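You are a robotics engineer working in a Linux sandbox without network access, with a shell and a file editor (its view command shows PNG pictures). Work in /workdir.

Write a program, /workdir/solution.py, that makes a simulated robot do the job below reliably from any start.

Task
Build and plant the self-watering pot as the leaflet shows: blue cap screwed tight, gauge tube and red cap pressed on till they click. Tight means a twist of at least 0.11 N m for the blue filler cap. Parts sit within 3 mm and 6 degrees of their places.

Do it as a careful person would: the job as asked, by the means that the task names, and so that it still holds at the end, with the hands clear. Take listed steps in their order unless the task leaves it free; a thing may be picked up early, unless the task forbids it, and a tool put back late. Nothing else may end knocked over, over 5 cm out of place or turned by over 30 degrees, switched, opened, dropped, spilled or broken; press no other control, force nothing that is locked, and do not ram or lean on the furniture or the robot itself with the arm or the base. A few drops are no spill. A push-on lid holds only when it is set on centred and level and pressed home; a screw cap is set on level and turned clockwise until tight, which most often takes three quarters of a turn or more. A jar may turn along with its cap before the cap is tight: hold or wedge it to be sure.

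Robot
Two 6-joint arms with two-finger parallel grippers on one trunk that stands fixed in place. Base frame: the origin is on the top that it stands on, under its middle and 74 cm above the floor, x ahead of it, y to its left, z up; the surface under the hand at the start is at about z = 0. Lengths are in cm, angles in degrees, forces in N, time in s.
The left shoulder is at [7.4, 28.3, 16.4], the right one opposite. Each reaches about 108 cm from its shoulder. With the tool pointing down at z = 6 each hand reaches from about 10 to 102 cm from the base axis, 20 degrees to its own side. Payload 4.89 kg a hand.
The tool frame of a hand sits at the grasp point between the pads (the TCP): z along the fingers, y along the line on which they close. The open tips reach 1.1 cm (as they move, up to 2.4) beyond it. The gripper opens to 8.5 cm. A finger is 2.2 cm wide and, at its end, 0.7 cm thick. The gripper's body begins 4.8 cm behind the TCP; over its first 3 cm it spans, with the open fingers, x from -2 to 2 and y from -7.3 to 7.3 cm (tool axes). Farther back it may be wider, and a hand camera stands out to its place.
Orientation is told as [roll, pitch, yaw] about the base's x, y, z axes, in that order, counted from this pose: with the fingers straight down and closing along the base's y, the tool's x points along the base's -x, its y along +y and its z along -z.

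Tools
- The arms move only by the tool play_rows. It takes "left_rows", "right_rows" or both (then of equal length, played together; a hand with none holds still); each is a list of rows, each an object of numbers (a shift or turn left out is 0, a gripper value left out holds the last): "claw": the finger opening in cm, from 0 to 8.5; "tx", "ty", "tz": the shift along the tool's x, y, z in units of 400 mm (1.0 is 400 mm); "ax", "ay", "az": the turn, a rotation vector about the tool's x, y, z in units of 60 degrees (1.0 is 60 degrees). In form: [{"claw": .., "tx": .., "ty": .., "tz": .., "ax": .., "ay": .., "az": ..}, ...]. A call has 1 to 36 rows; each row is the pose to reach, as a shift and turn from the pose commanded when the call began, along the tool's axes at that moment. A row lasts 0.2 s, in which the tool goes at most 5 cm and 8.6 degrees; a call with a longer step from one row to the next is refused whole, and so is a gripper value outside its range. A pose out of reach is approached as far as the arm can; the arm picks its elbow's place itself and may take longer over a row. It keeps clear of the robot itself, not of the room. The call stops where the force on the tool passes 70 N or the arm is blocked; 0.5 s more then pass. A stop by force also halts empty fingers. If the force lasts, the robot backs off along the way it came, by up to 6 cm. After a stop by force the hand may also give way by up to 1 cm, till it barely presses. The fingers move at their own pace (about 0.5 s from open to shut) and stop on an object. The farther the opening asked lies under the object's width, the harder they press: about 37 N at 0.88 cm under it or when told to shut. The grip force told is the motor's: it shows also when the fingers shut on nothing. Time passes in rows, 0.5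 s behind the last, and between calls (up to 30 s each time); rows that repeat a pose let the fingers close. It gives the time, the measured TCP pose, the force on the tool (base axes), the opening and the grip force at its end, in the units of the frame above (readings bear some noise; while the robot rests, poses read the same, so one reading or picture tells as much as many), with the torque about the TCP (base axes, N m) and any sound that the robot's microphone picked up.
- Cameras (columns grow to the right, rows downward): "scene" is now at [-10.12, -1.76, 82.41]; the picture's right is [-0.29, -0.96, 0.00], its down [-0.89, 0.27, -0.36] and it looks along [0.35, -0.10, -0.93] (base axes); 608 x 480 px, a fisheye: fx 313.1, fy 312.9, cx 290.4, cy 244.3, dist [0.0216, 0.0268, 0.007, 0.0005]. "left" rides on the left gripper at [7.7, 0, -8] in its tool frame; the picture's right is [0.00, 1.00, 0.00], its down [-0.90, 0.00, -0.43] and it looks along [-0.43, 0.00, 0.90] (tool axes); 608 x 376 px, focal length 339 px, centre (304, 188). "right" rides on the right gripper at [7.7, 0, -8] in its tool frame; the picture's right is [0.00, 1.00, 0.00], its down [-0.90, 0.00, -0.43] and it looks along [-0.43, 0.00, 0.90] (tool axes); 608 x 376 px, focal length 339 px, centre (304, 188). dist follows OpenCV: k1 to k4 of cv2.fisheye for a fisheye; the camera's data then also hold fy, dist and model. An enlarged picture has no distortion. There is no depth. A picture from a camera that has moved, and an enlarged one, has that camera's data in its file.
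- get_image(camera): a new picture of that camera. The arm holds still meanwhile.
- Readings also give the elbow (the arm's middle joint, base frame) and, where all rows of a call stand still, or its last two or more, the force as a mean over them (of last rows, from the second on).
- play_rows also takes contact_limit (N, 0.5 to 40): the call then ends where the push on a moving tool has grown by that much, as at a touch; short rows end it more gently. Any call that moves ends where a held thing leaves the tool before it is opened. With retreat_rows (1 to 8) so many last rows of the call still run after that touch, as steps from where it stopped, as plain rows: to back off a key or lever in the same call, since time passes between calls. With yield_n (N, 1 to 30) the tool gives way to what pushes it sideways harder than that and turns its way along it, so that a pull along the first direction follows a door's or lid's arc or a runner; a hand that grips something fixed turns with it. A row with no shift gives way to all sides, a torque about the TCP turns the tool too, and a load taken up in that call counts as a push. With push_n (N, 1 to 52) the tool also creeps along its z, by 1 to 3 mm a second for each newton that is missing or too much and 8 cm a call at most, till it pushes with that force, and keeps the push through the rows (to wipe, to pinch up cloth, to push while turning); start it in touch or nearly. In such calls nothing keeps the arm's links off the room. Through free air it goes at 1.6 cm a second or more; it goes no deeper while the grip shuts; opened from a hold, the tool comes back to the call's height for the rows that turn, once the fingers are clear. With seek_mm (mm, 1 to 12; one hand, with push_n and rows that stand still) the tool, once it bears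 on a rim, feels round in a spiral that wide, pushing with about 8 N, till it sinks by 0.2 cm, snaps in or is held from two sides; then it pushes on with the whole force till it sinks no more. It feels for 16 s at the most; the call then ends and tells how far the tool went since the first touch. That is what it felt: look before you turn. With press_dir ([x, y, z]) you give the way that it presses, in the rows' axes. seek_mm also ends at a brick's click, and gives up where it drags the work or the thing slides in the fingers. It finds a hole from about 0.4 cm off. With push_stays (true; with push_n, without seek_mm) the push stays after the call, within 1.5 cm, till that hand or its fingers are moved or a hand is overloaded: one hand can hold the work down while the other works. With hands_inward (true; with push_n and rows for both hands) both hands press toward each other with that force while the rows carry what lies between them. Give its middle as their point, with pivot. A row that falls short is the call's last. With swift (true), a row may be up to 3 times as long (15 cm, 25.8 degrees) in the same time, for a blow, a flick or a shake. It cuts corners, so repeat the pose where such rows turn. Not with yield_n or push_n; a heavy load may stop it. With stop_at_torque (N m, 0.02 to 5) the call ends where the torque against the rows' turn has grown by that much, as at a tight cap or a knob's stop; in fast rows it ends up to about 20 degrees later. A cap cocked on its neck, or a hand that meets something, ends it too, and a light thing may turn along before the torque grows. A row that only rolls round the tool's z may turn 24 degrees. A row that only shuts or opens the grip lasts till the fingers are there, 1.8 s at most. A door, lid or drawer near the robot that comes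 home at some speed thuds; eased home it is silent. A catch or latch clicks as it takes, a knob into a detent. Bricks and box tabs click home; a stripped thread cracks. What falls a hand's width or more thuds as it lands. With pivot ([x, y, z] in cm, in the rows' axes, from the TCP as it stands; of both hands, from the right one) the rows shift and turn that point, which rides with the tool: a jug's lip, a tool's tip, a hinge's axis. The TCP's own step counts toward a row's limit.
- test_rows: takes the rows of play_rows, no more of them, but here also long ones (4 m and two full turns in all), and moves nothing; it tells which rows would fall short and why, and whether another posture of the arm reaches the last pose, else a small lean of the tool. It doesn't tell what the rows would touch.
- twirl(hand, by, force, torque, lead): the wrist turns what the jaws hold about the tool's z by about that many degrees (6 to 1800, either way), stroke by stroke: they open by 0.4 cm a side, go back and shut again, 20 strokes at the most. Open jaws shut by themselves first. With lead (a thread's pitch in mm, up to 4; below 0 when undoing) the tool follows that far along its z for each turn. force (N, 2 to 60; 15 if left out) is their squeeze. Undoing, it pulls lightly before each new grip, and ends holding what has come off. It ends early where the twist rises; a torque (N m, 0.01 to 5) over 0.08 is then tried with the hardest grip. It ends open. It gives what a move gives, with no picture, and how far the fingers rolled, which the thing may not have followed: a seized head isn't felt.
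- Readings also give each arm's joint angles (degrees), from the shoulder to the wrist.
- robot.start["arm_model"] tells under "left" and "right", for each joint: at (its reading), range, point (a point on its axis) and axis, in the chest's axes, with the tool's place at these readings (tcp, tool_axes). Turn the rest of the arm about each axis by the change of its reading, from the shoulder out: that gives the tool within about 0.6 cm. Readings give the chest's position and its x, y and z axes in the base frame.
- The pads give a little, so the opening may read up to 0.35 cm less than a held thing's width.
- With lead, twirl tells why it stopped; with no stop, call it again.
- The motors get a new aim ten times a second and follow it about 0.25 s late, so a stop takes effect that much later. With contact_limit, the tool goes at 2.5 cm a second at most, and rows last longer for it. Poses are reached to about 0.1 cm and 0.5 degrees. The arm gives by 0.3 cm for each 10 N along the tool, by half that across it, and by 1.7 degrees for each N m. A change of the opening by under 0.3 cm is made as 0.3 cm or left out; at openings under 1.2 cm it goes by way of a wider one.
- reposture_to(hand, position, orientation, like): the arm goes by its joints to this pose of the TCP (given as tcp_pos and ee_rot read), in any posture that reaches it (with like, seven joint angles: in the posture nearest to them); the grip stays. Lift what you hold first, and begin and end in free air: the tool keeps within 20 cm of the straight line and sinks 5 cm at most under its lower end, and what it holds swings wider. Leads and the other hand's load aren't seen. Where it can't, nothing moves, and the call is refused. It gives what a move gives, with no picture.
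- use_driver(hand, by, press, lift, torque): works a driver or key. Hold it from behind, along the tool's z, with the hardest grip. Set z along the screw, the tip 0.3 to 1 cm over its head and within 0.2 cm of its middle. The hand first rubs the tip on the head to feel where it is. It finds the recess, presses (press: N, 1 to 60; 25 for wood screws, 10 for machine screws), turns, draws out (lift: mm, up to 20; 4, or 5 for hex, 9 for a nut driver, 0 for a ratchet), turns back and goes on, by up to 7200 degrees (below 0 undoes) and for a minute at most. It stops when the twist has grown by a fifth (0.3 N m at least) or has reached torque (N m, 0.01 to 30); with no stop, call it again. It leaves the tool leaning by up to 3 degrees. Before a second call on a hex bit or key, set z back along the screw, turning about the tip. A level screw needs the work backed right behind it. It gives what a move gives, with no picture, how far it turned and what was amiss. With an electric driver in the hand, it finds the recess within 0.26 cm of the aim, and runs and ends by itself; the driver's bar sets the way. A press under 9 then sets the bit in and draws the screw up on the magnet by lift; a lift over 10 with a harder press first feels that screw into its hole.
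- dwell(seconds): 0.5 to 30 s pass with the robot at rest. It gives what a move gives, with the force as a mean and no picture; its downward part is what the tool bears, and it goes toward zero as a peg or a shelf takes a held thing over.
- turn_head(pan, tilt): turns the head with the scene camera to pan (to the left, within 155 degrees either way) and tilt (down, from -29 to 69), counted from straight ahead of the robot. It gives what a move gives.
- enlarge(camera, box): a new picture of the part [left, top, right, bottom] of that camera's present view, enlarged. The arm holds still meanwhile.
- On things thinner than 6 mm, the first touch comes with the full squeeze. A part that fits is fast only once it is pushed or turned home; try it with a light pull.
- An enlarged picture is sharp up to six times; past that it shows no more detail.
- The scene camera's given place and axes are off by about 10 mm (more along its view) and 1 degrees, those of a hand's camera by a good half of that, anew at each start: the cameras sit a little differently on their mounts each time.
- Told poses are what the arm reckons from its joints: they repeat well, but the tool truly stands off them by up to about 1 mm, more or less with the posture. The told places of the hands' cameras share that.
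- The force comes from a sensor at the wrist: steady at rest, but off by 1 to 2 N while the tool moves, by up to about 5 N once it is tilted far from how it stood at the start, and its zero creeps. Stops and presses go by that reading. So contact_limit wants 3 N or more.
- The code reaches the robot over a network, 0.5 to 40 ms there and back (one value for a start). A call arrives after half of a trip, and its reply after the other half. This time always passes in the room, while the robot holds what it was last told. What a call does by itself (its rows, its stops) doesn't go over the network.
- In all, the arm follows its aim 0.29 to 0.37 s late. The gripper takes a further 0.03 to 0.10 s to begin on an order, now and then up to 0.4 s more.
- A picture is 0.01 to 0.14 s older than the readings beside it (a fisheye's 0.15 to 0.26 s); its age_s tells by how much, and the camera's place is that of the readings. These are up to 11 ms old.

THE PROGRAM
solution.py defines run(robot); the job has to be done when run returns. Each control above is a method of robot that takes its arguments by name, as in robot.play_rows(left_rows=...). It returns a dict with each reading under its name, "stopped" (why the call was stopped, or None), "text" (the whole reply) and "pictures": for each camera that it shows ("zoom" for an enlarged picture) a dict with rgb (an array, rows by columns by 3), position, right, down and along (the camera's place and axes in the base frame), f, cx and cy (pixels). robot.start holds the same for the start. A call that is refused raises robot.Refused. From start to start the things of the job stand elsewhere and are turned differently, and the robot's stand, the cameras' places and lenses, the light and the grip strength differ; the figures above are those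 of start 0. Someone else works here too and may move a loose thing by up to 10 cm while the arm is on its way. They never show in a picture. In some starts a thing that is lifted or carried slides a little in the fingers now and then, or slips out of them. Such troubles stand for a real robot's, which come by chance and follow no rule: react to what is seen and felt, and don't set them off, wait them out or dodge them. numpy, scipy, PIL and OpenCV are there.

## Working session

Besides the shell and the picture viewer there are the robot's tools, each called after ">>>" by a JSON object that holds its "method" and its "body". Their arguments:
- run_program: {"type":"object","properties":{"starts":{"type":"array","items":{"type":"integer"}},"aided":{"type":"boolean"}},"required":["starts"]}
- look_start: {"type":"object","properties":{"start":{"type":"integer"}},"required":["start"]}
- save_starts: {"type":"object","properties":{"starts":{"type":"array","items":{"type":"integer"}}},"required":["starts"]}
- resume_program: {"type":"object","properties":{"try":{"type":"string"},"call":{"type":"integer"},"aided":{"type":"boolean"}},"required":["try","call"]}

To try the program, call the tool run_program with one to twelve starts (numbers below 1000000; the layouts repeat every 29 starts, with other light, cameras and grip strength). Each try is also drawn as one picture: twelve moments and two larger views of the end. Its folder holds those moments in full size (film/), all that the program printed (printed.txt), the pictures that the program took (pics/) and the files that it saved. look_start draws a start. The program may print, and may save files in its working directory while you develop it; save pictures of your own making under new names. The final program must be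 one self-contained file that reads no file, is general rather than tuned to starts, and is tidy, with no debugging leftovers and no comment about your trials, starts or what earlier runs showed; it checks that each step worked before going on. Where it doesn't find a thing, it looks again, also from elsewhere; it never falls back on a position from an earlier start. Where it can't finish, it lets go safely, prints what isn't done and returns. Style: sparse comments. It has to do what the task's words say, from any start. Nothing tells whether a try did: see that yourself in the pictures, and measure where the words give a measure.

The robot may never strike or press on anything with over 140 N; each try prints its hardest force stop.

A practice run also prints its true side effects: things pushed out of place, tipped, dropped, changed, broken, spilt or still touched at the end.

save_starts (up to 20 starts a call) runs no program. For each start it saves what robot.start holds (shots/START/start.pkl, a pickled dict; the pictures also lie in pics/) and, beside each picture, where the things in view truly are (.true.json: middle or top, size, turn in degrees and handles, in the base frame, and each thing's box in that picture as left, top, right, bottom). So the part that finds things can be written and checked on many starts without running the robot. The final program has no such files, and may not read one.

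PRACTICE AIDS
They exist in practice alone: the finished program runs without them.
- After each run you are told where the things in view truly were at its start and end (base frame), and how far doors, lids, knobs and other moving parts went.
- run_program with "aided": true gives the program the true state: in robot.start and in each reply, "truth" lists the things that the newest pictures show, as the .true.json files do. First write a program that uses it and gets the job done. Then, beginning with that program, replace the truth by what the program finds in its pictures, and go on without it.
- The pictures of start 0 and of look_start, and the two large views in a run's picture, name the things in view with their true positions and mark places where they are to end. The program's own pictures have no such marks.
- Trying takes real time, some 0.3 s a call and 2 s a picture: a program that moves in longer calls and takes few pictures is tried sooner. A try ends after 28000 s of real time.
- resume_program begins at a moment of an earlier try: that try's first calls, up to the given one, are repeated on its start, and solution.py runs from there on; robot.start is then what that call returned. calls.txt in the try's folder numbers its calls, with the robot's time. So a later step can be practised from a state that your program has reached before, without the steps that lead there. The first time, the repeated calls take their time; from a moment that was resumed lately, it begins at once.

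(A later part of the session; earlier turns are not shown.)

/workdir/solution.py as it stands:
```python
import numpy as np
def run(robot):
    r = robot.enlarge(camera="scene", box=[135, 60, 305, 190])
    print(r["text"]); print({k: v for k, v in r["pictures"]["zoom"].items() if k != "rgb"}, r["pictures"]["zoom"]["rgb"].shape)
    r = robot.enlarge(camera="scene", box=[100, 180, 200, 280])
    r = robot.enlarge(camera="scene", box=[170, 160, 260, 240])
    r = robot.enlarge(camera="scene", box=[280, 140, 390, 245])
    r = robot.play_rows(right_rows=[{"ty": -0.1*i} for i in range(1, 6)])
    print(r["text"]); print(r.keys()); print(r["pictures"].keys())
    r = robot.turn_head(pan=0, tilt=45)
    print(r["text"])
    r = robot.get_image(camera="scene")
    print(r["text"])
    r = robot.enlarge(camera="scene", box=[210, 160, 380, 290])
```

>>> {"method": "run_program", "body": {"starts": [0], "aided": true}}

```text
start 0: the program ran to its end; ended at 3 s after 8 calls; force stops 0; side effects: none; picture: runs/003_start0/film.png
truly, at the start (base frame, cm): pot tank middle [39.6, 7.2, 2.8], turned 155.0 degrees; yellow float middle [28.0, 32.0, 4.2], turned -90.0 degrees; grey deck middle [39.5, 25.2, 2.1], turned -97.0 degrees; green strainer middle [25.6, -31.2, 2.1], turned 73.0 degrees; black inner pot middle [40.5, -21.9, 2.6], turned -92.0 degrees; baby alocasia middle [39.5, -31.8, 4.5], turned -92.0 degrees; blue filler cap middle [24.3, -9.6, 1.2], turned -23.0 degrees; clear gauge tube middle [28.0, 25.5, 2.9], turned -90.0 degrees; red gauge cap middle [34.3, -21.1, 1.1], turned -79.0 degrees; self-watering pot leaflet middle [61.3, -2.1, 13.3], turned -88.0 degrees; teal planter tray middle [34.3, -26.7, 0.8], turned -92.0 degrees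; blue planter tray middle [35.0, 32.0, 0.8], turned -90.0 degrees
truly, at the end (base frame, cm): pot tank middle [39.6, 7.2, 2.8], turned 155.0 degrees; yellow float middle [28.0, 32.0, 4.2], turned -90.0 degrees; grey deck middle [39.5, 25.2, 2.1], turned -97.0 degrees; green strainer middle [25.6, -31.2, 2.1], turned 73.0 degrees; black inner pot middle [40.5, -21.9, 2.6], turned -92.0 degrees; baby alocasia middle [39.5, -31.8, 4.5], turned -92.0 degrees; blue filler cap middle [24.3, -9.6, 1.2], turned -23.0 degrees; clear gauge tube middle [28.0, 25.5, 2.9], turned -90.0 degrees; red gauge cap middle [34.3, -21.1, 1.1], turned -79.0 degrees; tube plug middle [54.3, -57.0, 0.7], turned 90.0 degrees; teal planter tray middle [34.3, -26.7, 0.8], turned -92.0 degrees; tube plug middle [54.3, -58.9, 0.7], turned 90.0 degrees; tube plug middle [54.3, -60.8, 0.7], turned 90.0 degrees; blue planter tray middle [35.0, 32.0, 0.8], turned -90.0 degrees; tube plug middle [54.3, -62.7, 0.7], turned 90.0 degrees; tube plug middle [54.3, -64.6, 0.7], turned 90.0 degrees
2.96 times; it has an f, cx and cy of its own
{'position': array([-10.12,  -1.76,  82.41]), 'right': array([-0.2867, -0.958 ,  0.    ]), 'down': array([-0.8929,  0.2672, -0.3624]), 'along': array([ 0.3471, -0.1039, -0.932 ]), 'f': 925.7, 'cx': 559.4, 'cy': 717.0, 'age_s': 0.23} (608, 608, 3)
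time: 1.7
left_tcp_pos: [60.27, 33.87, 26.98]
left_ee_rot: [-0.1, -0.1, 0.0]
left_contact_force: [-0.1, -0.3, 0.1]
left_moment: [0.04, -0.02, -0.01]
left_width: 8.51
left_grasp_force: 0.2
left_joint angles: [-5.6, 6.4, 0.0, 94.6, 101.0, 89.9, -5.6]
left_elbow: [10.8, 41.8, 58.6]
right_tcp_pos: [53.78, -36.14, 26.77]
right_ee_rot: [0.2, 0.0, 0.1]
right_contact_force: [-0.3, 0.5, 0.0]
right_moment: [-0.1, -0.02, 0.0]
right_width: 8.51
right_grasp_force: 0.1
right_joint angles: [-9.3, -3.0, 0.0, 104.5, 101.5, 89.8, -9.3]
right_elbow: [3.9, -41.01, 58.81]
right joints allow a turn about the tool's z of: [180.0, -160.0]
chest position: [0.0, -0.0, 16.41]
chest axes: [[1.0, -0.0001, 0.0], [0.0001, 1.0, 0.0], [0.0, 0.0, 1.0]]
head pan, tilt: [-16.7, 68.8]
dict_keys(['stopped', 'text', 'time', 'left_tcp_pos', 'left_ee_rot', 'left_contact_force', 'left_moment', 'left_width', 'left_grasp_force', 'left_joint angles', 'left_elbow', 'right_tcp_pos', 'right_ee_rot', 'right_contact_force', 'right_moment', 'right_width', 'right_grasp_force', 'right_joint angles', 'right_elbow', "right joints allow a turn about the tool's z of", 'chest position', 'chest axes', 'head pan, tilt', 'truth', 'pictures'])
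dict_keys([])
time: 3.0
left_tcp_pos: [60.27, 33.87, 26.97]
left_ee_rot: [0.0, -0.1, 0.0]
left_contact_force: [0.1, -0.4, 0.1]
left_moment: [0.06, 0.01, 0.0]
left_width: 8.51
left_grasp_force: 0.0
left_joint angles: [-5.6, 6.4, 0.0, 94.6, 101.0, 90.0, -5.6]
left_elbow: [10.8, 41.8, 58.6]
right_tcp_pos: [53.79, -36.09, 26.73]
right_ee_rot: [0.0, 0.0, 0.0]
right_contact_force: [-0.3, 0.3, -0.3]
right_moment: [-0.07, -0.02, 0.0]
right_width: 8.51
right_grasp_force: 0.1
right_joint angles: [-9.1, -2.9, 0.0, 104.5, 101.6, 90.0, -9.1]
right_elbow: [4.01, -41.0, 58.82]
chest position: [0.0, -0.0, 16.41]
chest axes: [[1.0, 0.0, 0.0], [0.0, 1.0, 0.0], [0.0, 0.0, 1.0]]
head pan, tilt: [0.0, 45.1]
taken
```

```bash
cd /workdir; ls -R runs/003_start0; cat runs/003_start0/calls.txt; cat runs/003_start0/printed.txt | head -5
```

```text
runs/003_start0:
calls.txt
film
film.png
pics
printed.txt
solution.py

runs/003_start0/film:
00_0s.png
01_0s.png
02_0s.png
03_3s.png
04_3s.png
05_3s.png
06_3s.png
07_3s.png
08_3s.png
09_3s.png
10_3s.png
11_3s.png

runs/003_start0/pics:
000_left.json
000_left.png
000_right.json
000_right.png
000_scene.json
000_scene.png
001_zoom.json
001_zoom.png
002_zoom.json
002_zoom.png
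003_zoom.json
003_zoom.png
004_zoom.json
004_zoom.png
007_scene.json
007_scene.png
008_zoom.json
008_zoom.png
1 0.0 s enlarge
2 0.1 s enlarge
3 0.1 s enlarge
4 0.1 s enlarge
5 1.7 s play_rows
6 3.0 s turn_head
7 3.0 s get_image
8 3.0 s enlarge
2.96 times; it has an f, cx and cy of its own
{'position': array([-10.12,  -1.76,  82.41]), 'right': array([-0.2867, -0.958 ,  0.    ]), 'down': array([-0.8929,  0.2672, -0.3624]), 'along': array([ 0.3471, -0.1039, -0.932 ]), 'f': 925.7, 'cx': 559.4, 'cy': 717.0, 'age_s': 0.23} (608, 608, 3)
time: 1.7
left_tcp_pos: [60.27, 33.87, 26.98]
left_ee_rot: [-0.1, -0.1, 0.0]
```

View /workdir/runs/003_start0/pics/001_zoom.png

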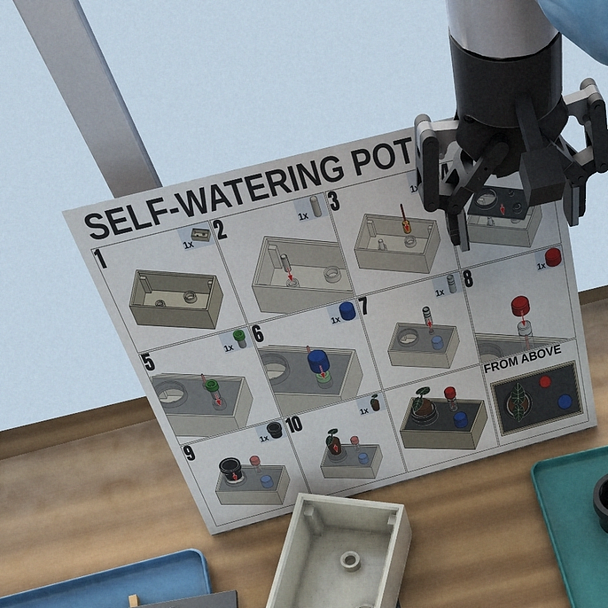

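View /workdir/runs/003_start0/pics/002_zoom.png

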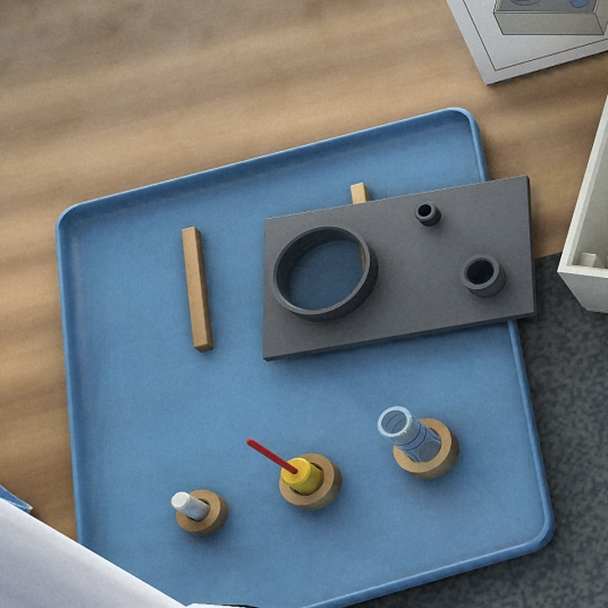

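View /workdir/runs/003_start0/pics/003_zoom.png

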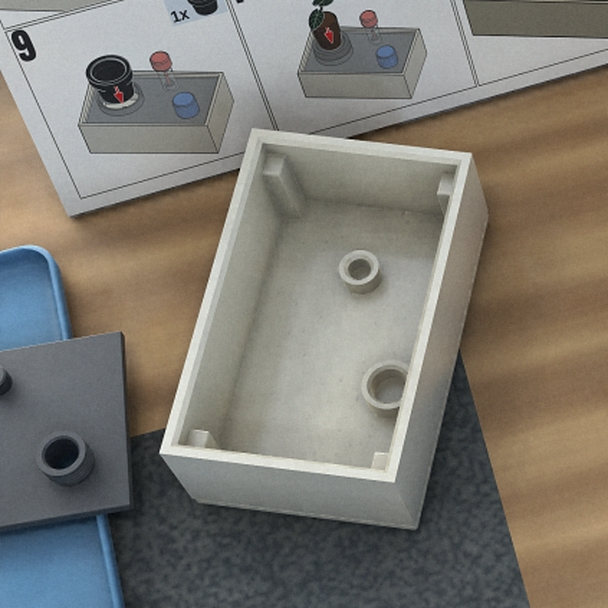

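View /workdir/runs/003_start0/pics/004_zoom.png

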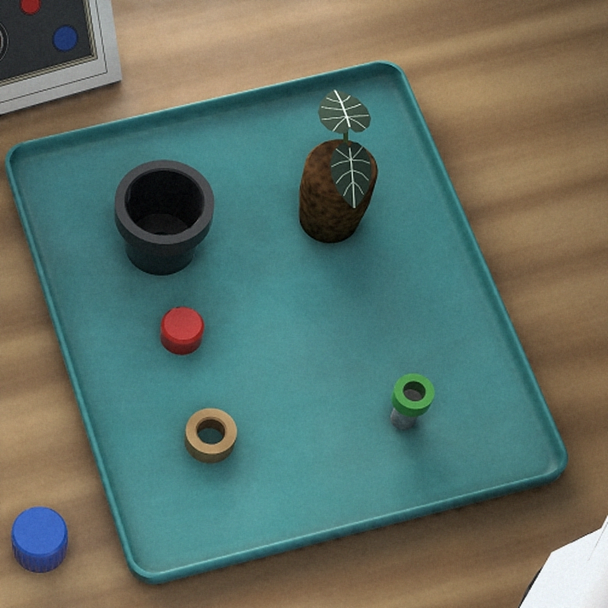

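View /workdir/runs/003_start0/film.png

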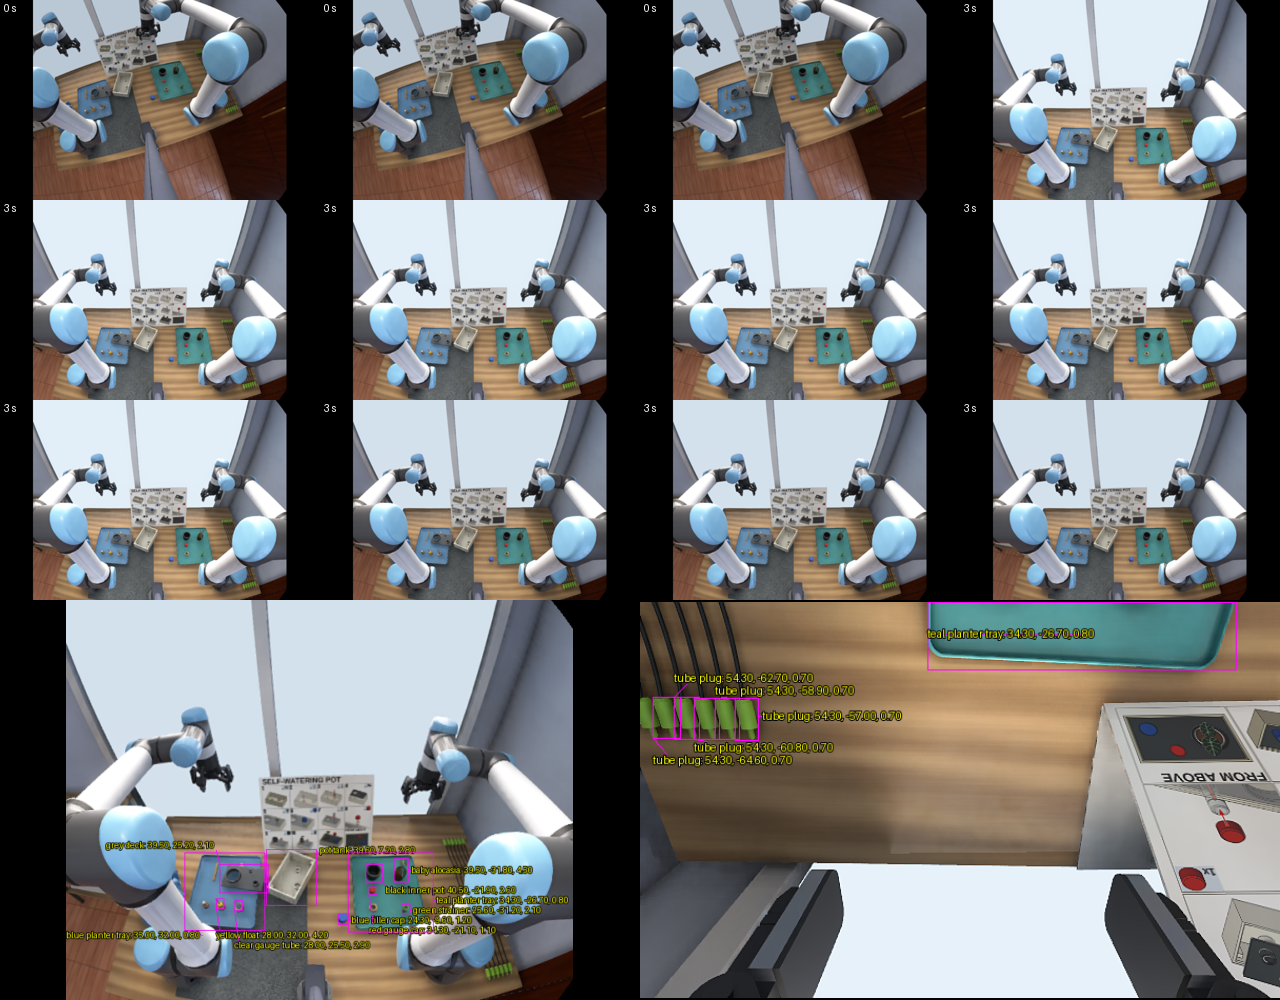

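```bash
mkdir -p /workdir/dev && cd /workdir/dev && cat > base0.py <<'EOF'
import numpy as np, cv2, pickle
from scipy.spatial.transform import Rotation as Rot
R0 = np.diag([-1., 1., -1.])
def rot_of(rpy): return Rot.from_euler("xyz", rpy, degrees=True).as_matrix() @ R0
def down(yaw, pitch=0, roll=0): return Rot.from_euler("z", yaw, degrees=True).as_matrix() @ Rot.from_euler("xy", [roll, pitch], degrees=True).as_matrix() @ R0
class Bot:
    def __init__(s, robot):
        s.r = robot; s.last = robot.start; s.log = []
    def call(s, name, **kw):
        o = getattr(s.r, name)(**kw)
        if "left_tcp_pos" in o: s.last = o
        return o
    def pose(s, h): return np.array(s.last[h + "_tcp_pos"]), rot_of(s.last[h + "_ee_rot"])
    def move(s, h, p=None, R=None, claw=None, step=4.0, turn=8.0, hold=1, **kw):
        p0, Rs = s.pose(h)
        p = p0 if p is None else np.array(p, float); R = Rs if R is None else R
        d = Rs.T @ (p - p0); w = Rot.from_matrix(Rs.T @ R).as_rotvec(degrees=True)
        n = int(max(1, np.ceil(np.linalg.norm(d) / step), np.ceil(np.linalg.norm(w) / turn)))
        rows = []
        for i in list(range(1, n + 1)) + [n] * hold:
            a = i / n
            row = dict(zip(("tx", "ty", "tz", "ax", "ay", "az"), map(float, np.r_[d * a / 40, w * a / 60])))
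            if claw is not None: row["claw"] = claw
            rows.append(row)
        return s.call("play_rows", **{h + "_rows": rows}, **kw)
    def snap(s, h, tag, box=None):
        o = s.call("get_image", camera=h) if box is None else s.call("enlarge", camera=h, box=box)
        pic = o["pictures"][h if box is None else "zoom"]
        s.log.append(dict(tag=tag, hand=h, pic=pic, pose=s.pose(h) if h != "scene" else None, truth=o.get("truth")))
        return pic
    def dump(s, name="log.pkl"): pickle.dump(s.log, open(name, "wb"))
EOF
cat > e1.py <<'EOF'
def run(robot):
    b = Bot(robot)
    b.move("right", [45, -16, 36])
    # face the leaflet
    for y in (8.5, -12):
        h = "right"
        if y > 0: b.move("left", [45, 42, 30])
        b.move(h, [48, y, 26], down(0, -28))
        b.snap(h, "leaf")
        for bx in ([60, 0, 304, 244], [304, 0, 548, 244], [60, 132, 304, 376], [304, 132, 548, 376]):
            b.snap(h, "leafz", bx)
    b.dump()
EOF
cat base0.py e1.py > ../solution.py
```

```text
(no output)
```

>>> {"method": "run_program", "body": {"starts": [0], "aided": true}}

```text
start 0: the program ran to its end; ended at 8 s after 14 calls; force stops 0; side effects: none; picture: runs/004_start0/film.png
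truly, at the start (base frame, cm): pot tank middle [39.6, 7.2, 2.8], turned 155.0 degrees; yellow float middle [28.0, 32.0, 4.2], turned -90.0 degrees; grey deck middle [39.5, 25.2, 2.1], turned -97.0 degrees; green strainer middle [25.6, -31.2, 2.1], turned 73.0 degrees; black inner pot middle [40.5, -21.9, 2.6], turned -92.0 degrees; baby alocasia middle [39.5, -31.8, 4.5], turned -92.0 degrees; blue filler cap middle [24.3, -9.6, 1.2], turned -23.0 degrees; clear gauge tube middle [28.0, 25.5, 2.9], turned -90.0 degrees; red gauge cap middle [34.3, -21.1, 1.1], turned -79.0 degrees; self-watering pot leaflet middle [61.3, -2.1, 13.3], turned -88.0 degrees; teal planter tray middle [34.3, -26.7, 0.8], turned -92.0 degrees; blue planter tray middle [35.0, 32.0, 0.8], turned -90.0 degrees
truly, at the end (base frame, cm): pot tank middle [39.6, 7.2, 2.8], turned 155.0 degrees; yellow float middle [28.0, 32.0, 4.2], turned -90.0 degrees; grey deck middle [39.5, 25.2, 2.1], turned -97.0 degrees; green strainer middle [25.6, -31.2, 2.1], turned 73.0 degrees; black inner pot middle [40.5, -21.9, 2.6], turned -92.0 degrees; baby alocasia middle [39.5, -31.8, 4.5], turned -92.0 degrees; blue filler cap middle [24.3, -9.6, 1.2], turned -23.0 degrees; clear gauge tube middle [28.0, 25.5, 2.9], turned -90.0 degrees; red gauge cap middle [34.3, -21.1, 1.1], turned -79.0 degrees; self-watering pot leaflet middle [61.3, -2.1, 13.3], turned -88.0 degrees; teal planter tray middle [34.3, -26.7, 0.8], turned -92.0 degrees; blue planter tray middle [35.0, 32.0, 0.8], turned -90.0 degrees; blue towel middle [26.9, 57.0, 2.0], its own corners [[25.0, 57.3, 0.1], [18.5, 52.8, 1.2], [35.0, 51.6, 1.5], [41.3, 53.4, 0.1]], 21% lying open
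```

```bash
cd /workdir; ls runs/004_start0 runs/004_start0/pics | tr '\n' ' '; cat > dev/mont.py <<'EOF'
import sys, cv2, numpy as np
def montage(ims, cols, scale=1.0, labels=None):
    ims=[cv2.resize(i,None,fx=scale,fy=scale,interpolation=cv2.INTER_AREA) if scale!=1 else i.copy() for i in ims]
    H=max(i.shape[0] for i in ims); W=max(i.shape[1] for i in ims)
    rows=(len(ims)+cols-1)//cols
    out=np.zeros((rows*H,cols*W,3),np.uint8)
    for k,i in enumerate(ims):
        if labels: cv2.putText(i,str(labels[k]),(3,14),0,0.45,(0,255,255),1)
        out[k//cols*H:k//cols*H+i.shape[0],k%cols*W:k%cols*W+i.shape[1]]=i
    return out
if __name__=="__main__":
    out,cols,scale=sys.argv[1],int(sys.argv[2]),float(sys.argv[3])
    fs=sys.argv[4:]; flip=False
    if fs[0]=='flip': flip=True; fs=fs[1:]
    ims=[cv2.imread(f) for f in fs]
    if flip: ims=[np.ascontiguousarray(i[::-1,::-1]) for i in ims]
    cv2.imwrite(out,montage(ims,cols,scale,[f.split('/')[-1][:-4] for f in fs]))
EOF
P=runs/004_start0/pics; python3 dev/mont.py /tmp/m.png 2 1 flip $P/008_zoom.png $P/007_zoom.png $P/006_zoom.png $P/005_zoom.png;  python3 dev/mont.py /tmp/m2.png 2 1 flip $P/014_zoom.png $P/013_zoom.png $P/012_zoom.png $P/011_zoom.png
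```

```text
runs/004_start0: calls.txt film film.png log.pkl pics printed.txt solution.py  runs/004_start0/pics: 000_left.json 000_left.png 000_right.json 000_right.png 000_scene.json 000_scene.png 005_right.json 005_right.png 006_zoom.json 006_zoom.png 007_zoom.json 007_zoom.png 008_zoom.json 008_zoom.png 009_zoom.json 009_zoom.png 011_right.json 011_right.png 012_zoom.json 012_zoom.png 013_zoom.json 013_zoom.png 014_zoom.json 014_zoom.png 015_zoom.json 015_zoom.png [ WARN:0@0.031] global loadsave.cpp:275 findDecoder imread_('runs/004_start0/pics/005_zoom.png'): can't open/read file: check file path/integrity
Traceback (most recent call last):
  File "/workdir/dev/mont.py", line 16, in <module>
    if flip: ims=[np.ascontiguousarray(i[::-1,::-1]) for i in ims]
                                       ~^^^^^^^^^^^
TypeError: 'NoneType' object is not subscriptable
[ WARN:0@0.031] global loadsave.cpp:275 findDecoder imread_('runs/004_start0/pics/011_zoom.png'): can't open/read file: check file path/integrity
Traceback (most recent call last):
  File "/workdir/dev/mont.py", line 16, in <module>
    if flip: ims=[np.ascontiguousarray(i[::-1,::-1]) for i in ims]
                                       ~^^^^^^^^^^^
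TypeError: 'NoneType' object is not subscriptable
```

View /tmp/m.png

```text
The path /tmp/m.png does not exist. Please provide a valid path.
```

View /tmp/m2.png

```text
The path /tmp/m2.png does not exist. Please provide a valid path.
```

```bash
cd /workdir; P=runs/004_start0/pics; python3 dev/mont.py /tmp/m.png 2 1 flip $P/009_zoom.png $P/008_zoom.png $P/007_zoom.png $P/006_zoom.png;  python3 dev/mont.py /tmp/m2.png 2 1 flip $P/015_zoom.png $P/014_zoom.png $P/013_zoom.png $P/012_zoom.png
```

```text
(no output)
```

View /tmp/m.png

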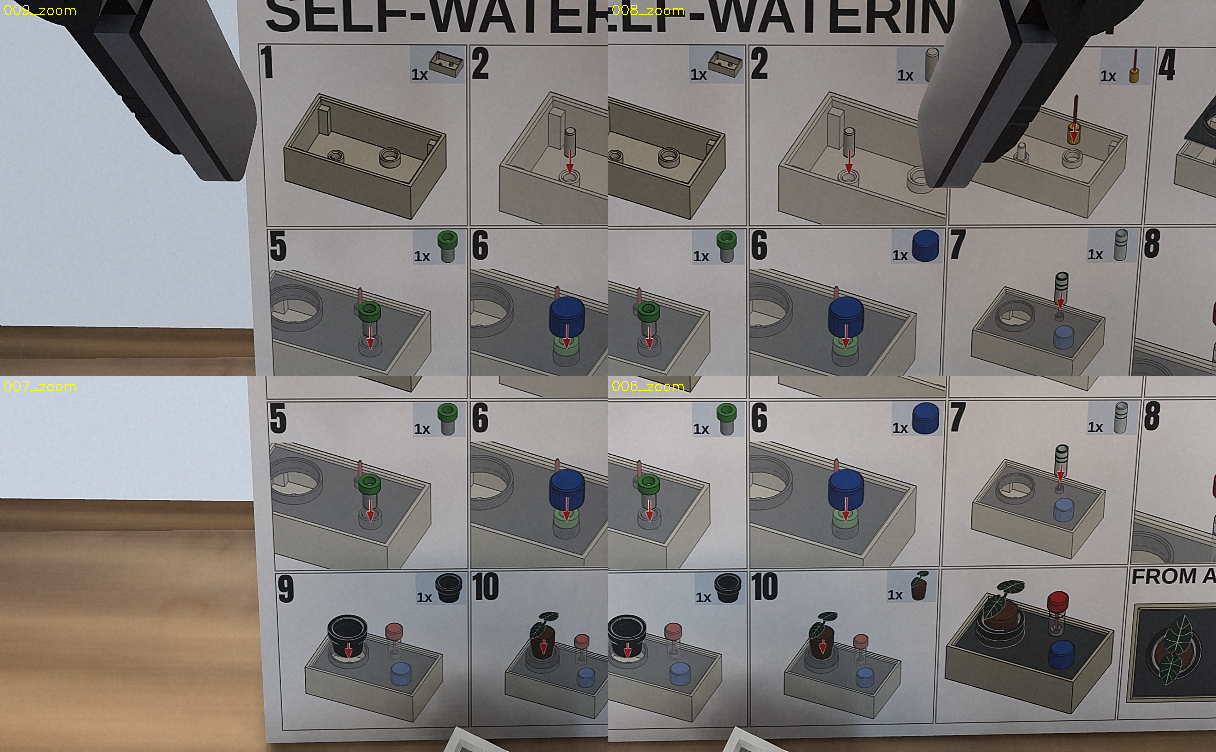

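View /tmp/m2.png

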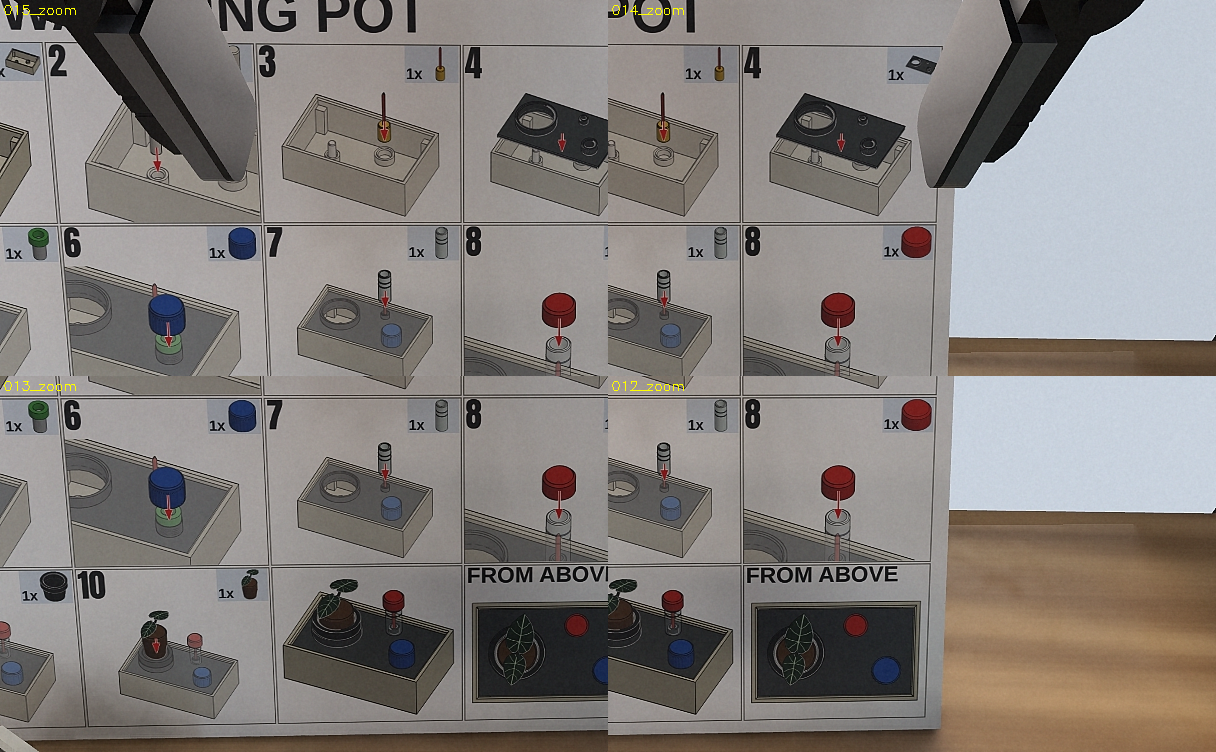

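```bash
cd /workdir; python3 - <<'EOF'
import pickle, cv2, numpy as np, sys
sys.path.insert(0,'dev')
from mont import montage
def proj(p,X):
    d=X-p['position']; c=np.stack([d@p['right'],d@p['down'],d@p['along']],-1)
    r=np.hypot(c[...,0],c[...,1]); th=np.arctan2(r,c[...,2]); k=p['dist']
    td=th*(1+k[0]*th**2+k[1]*th**4+k[2]*th**6+k[3]*th**8)
    return p['cx']+p['f']*td*c[...,0]/r, p['cy']+p['fy']*td*c[...,1]/r
ims=[]
for s in range(30):
    d=pickle.load(open(f'shots/{s}/start.pkl','rb')); p=d['pictures']['scene']
    xs,ys=np.meshgrid(np.linspace(75,5,210),np.linspace(65,-65,390),indexing='ij')
    u,v=proj(p,np.stack([xs,ys,0*xs+1],-1))
    ims.append(cv2.remap(p['rgb'][...,::-1],u.astype('f4'),v.astype('f4'),cv2.INTER_CUBIC))
cv2.imwrite('/tmp/m.png',montage(ims[:16],4,1,list(range(16))))
cv2.imwrite('/tmp/m2.png',montage(ims[16:],4,1,list(range(16,30))))
EOF
```

```text
(no output)
```

View /tmp/m.png

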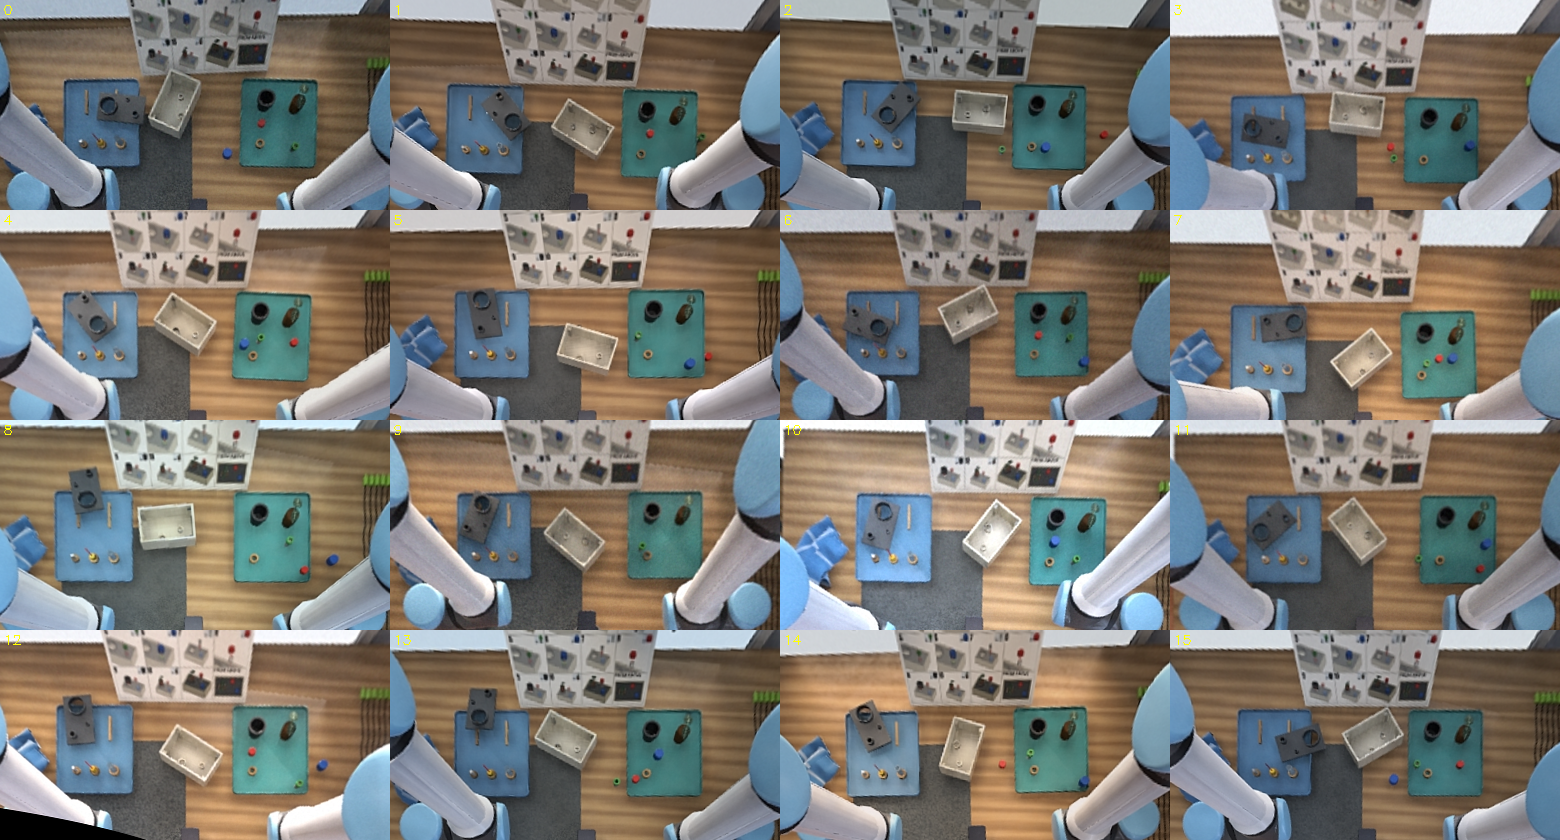

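View /tmp/m2.png

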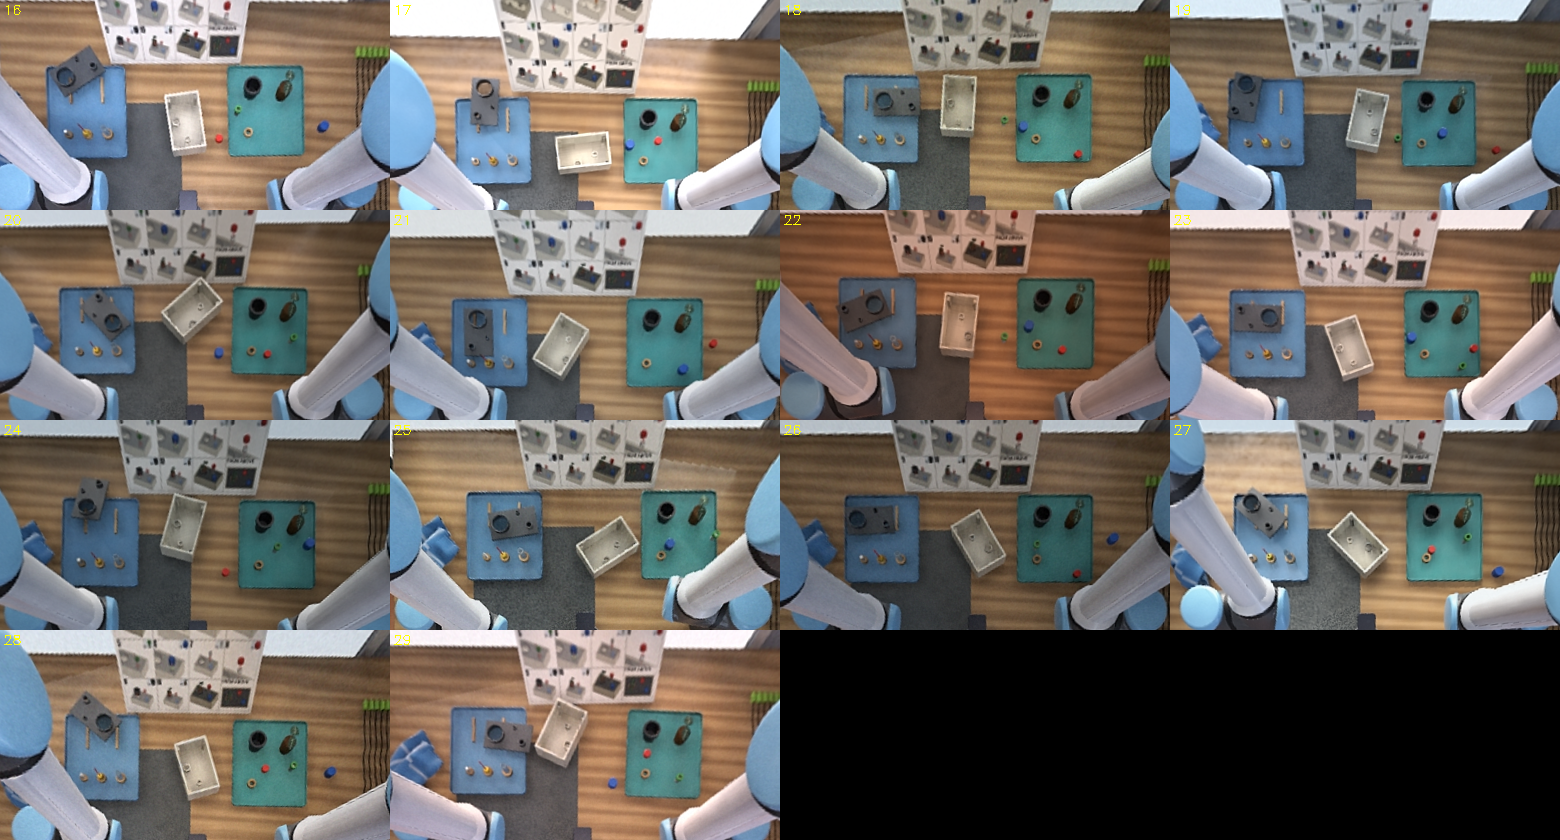

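```bash
cd /workdir/dev && cat >> base0.py <<'EOF'
CAM = np.array([7.7, 0, -8.]); ALONG = np.array([-0.429, 0, 0.9033])
def project(pic, X):
    d = np.asarray(X, float) - pic["position"]
    z = d @ pic["along"]
    return np.stack([pic["cx"] + pic["f"] * (d @ pic["right"]) / z, pic["cy"] + pic["f"] * (d @ pic["down"]) / z], -1)
def view(b, h, X, dist, yaw, pitch=0, roll=0):
    R = down(yaw, pitch, roll)
    p = np.array(X, float) - R @ (CAM + dist * ALONG)
    return b.move(h, p, R, hold=3)
def zoom(b, h, tag, X, half):
    p, R = b.pose(h)
    c = R.T @ (np.array(X, float) - p) - CAM
    z = c @ ALONG; u = 304 + 338.8 * c[1] / z; v = 188 + 338.8 * (c @ np.array([-0.9033, 0, -0.429])) / z
    w = 338.8 * half / z
    return b.snap(h, tag, [int(max(0, u - w * 1.617)), int(max(0, v - w)), int(min(608, u + w * 1.617)), int(min(376, v + w))])
EOF
cat > e2.py <<'EOF'
import time
def run(robot):
    t0 = time.time()
    b = Bot(robot)
    b.move("right", [45, -30, 36]); b.move("left", [45, 32, 34])
    h = "left"
    for yaw, pitch, dist in ((0, 0, 34), (0, -25, 30), (-70, -10, 30), (-150, 0, 30), (-70, 10, 34), (80, 0, 30)):
        view(b, h, [33, 30, 2], dist, yaw, pitch); b.snap(h, "cal")
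        zoom(b, h, "deck", [39.5, 25.2, 2.1], 8)
        zoom(b, h, "tube", [28, 25.5, 2.9], 4)
        zoom(b, h, "float", [28, 32, 4], 5)
        zoom(b, h, "wick", [28, 38.5, 2.5], 4)
    for yaw, pitch, dist in ((0, 20, 28), (-60, 0, 28), (-140, 0, 28), (40, 0, 28)):
        view(b, h, [39.6, 7.2, 2], dist, yaw, pitch); b.snap(h, "cal")
        zoom(b, h, "tank", [39.6, 7.2, 2.8], 9)
    b.move("left", [45, 36, 34], down(0))
    h = "right"
    for yaw, pitch, dist in ((0, 0, 34), (0, -30, 30), (70, -10, 30), (150, 0, 30), (70, 22, 34), (-80, -20, 30)):
        view(b, h, [33, -25, 2], dist, yaw, pitch); b.snap(h, "cal")
        zoom(b, h, "pot", [40.5, -21.9, 2.6], 4)
        zoom(b, h, "plant", [39.5, -31.8, 4.5], 5)
        zoom(b, h, "strainer", [25.6, -31.2, 2.1], 3)
        zoom(b, h, "red", [34.3, -21.1, 1.1], 2.6)
    for yaw, pitch, dist in ((0, 0, 22), (70, -10, 22), (150, 0, 22)):
        view(b, h, [24.3, -9.6, 1.2], dist, yaw, pitch); b.snap(h, "cal")
        zoom(b, h, "blue", [24.3, -9.6, 1.2], 2.5)
    b.dump()
    print("real", time.time() - t0)
EOF
cat base0.py e2.py > ../solution.py
```

```text
(no output)
```

>>> {"method": "run_program", "body": {"starts": [0], "aided": true}}

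```text
start 0: the program ran to its end; ended at 59 s after 96 calls; force stops 0; side effects: none; picture: runs/005_start0/film.png
truly, at the start (base frame, cm): pot tank middle [39.6, 7.2, 2.8], turned 155.0 degrees; yellow float middle [28.0, 32.0, 4.2], turned -90.0 degrees; grey deck middle [39.5, 25.2, 2.1], turned -97.0 degrees; green strainer middle [25.6, -31.2, 2.1], turned 73.0 degrees; black inner pot middle [40.5, -21.9, 2.6], turned -92.0 degrees; baby alocasia middle [39.5, -31.8, 4.5], turned -92.0 degrees; blue filler cap middle [24.3, -9.6, 1.2], turned -23.0 degrees; clear gauge tube middle [28.0, 25.5, 2.9], turned -90.0 degrees; red gauge cap middle [34.3, -21.1, 1.1], turned -79.0 degrees; self-watering pot leaflet middle [61.3, -2.1, 13.3], turned -88.0 degrees; teal planter tray middle [34.3, -26.7, 0.8], turned -92.0 degrees; blue planter tray middle [35.0, 32.0, 0.8], turned -90.0 degrees
truly, at the end (base frame, cm): pot tank middle [39.6, 7.2, 2.8], turned 155.0 degrees; yellow float middle [28.0, 32.0, 4.2], turned -90.0 degrees; grey deck middle [39.5, 25.2, 2.1], turned -97.0 degrees; green strainer middle [25.6, -31.2, 2.1], turned 73.0 degrees; blue filler cap middle [24.3, -9.6, 1.2], turned -23.0 degrees; clear gauge tube middle [28.0, 25.5, 2.9], turned -90.0 degrees; teal planter tray middle [34.3, -26.7, 0.8], turned -92.0 degrees; self-watering pot leaflet middle [61.3, -2.1, 13.3], turned -88.0 degrees; blue planter tray middle [35.0, 32.0, 0.8], turned -90.0 degrees
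real 67.9023585319519
```

```bash
cd /workdir; cat > dev/showlog.py <<'EOF'
import sys, pickle, cv2, numpy as np
from mont import montage
log=pickle.load(open(sys.argv[1]+'/log.pkl','rb')); tags=sys.argv[4].split(',')
sel=[(i,e) for i,e in enumerate(log) if e['tag'] in tags or str(i) in tags]
cv2.imwrite('/tmp/m.png' if len(sys.argv)<6 else sys.argv[5],montage([np.ascontiguousarray(e['pic']['rgb'][...,::-1]) for i,e in sel],int(sys.argv[2]),float(sys.argv[3]),[f"{i} {e['tag']}" for i,e in sel]))
EOF
python3 dev/showlog.py runs/005_start0 3 0.85 tube,wick /tmp/m.png; python3 dev/showlog.py runs/005_start0 3 0.85 deck,float /tmp/m2.png;  python3 dev/showlog.py runs/005_start0 2 1 tank /tmp/m3.png
```

```text
(no output)
```

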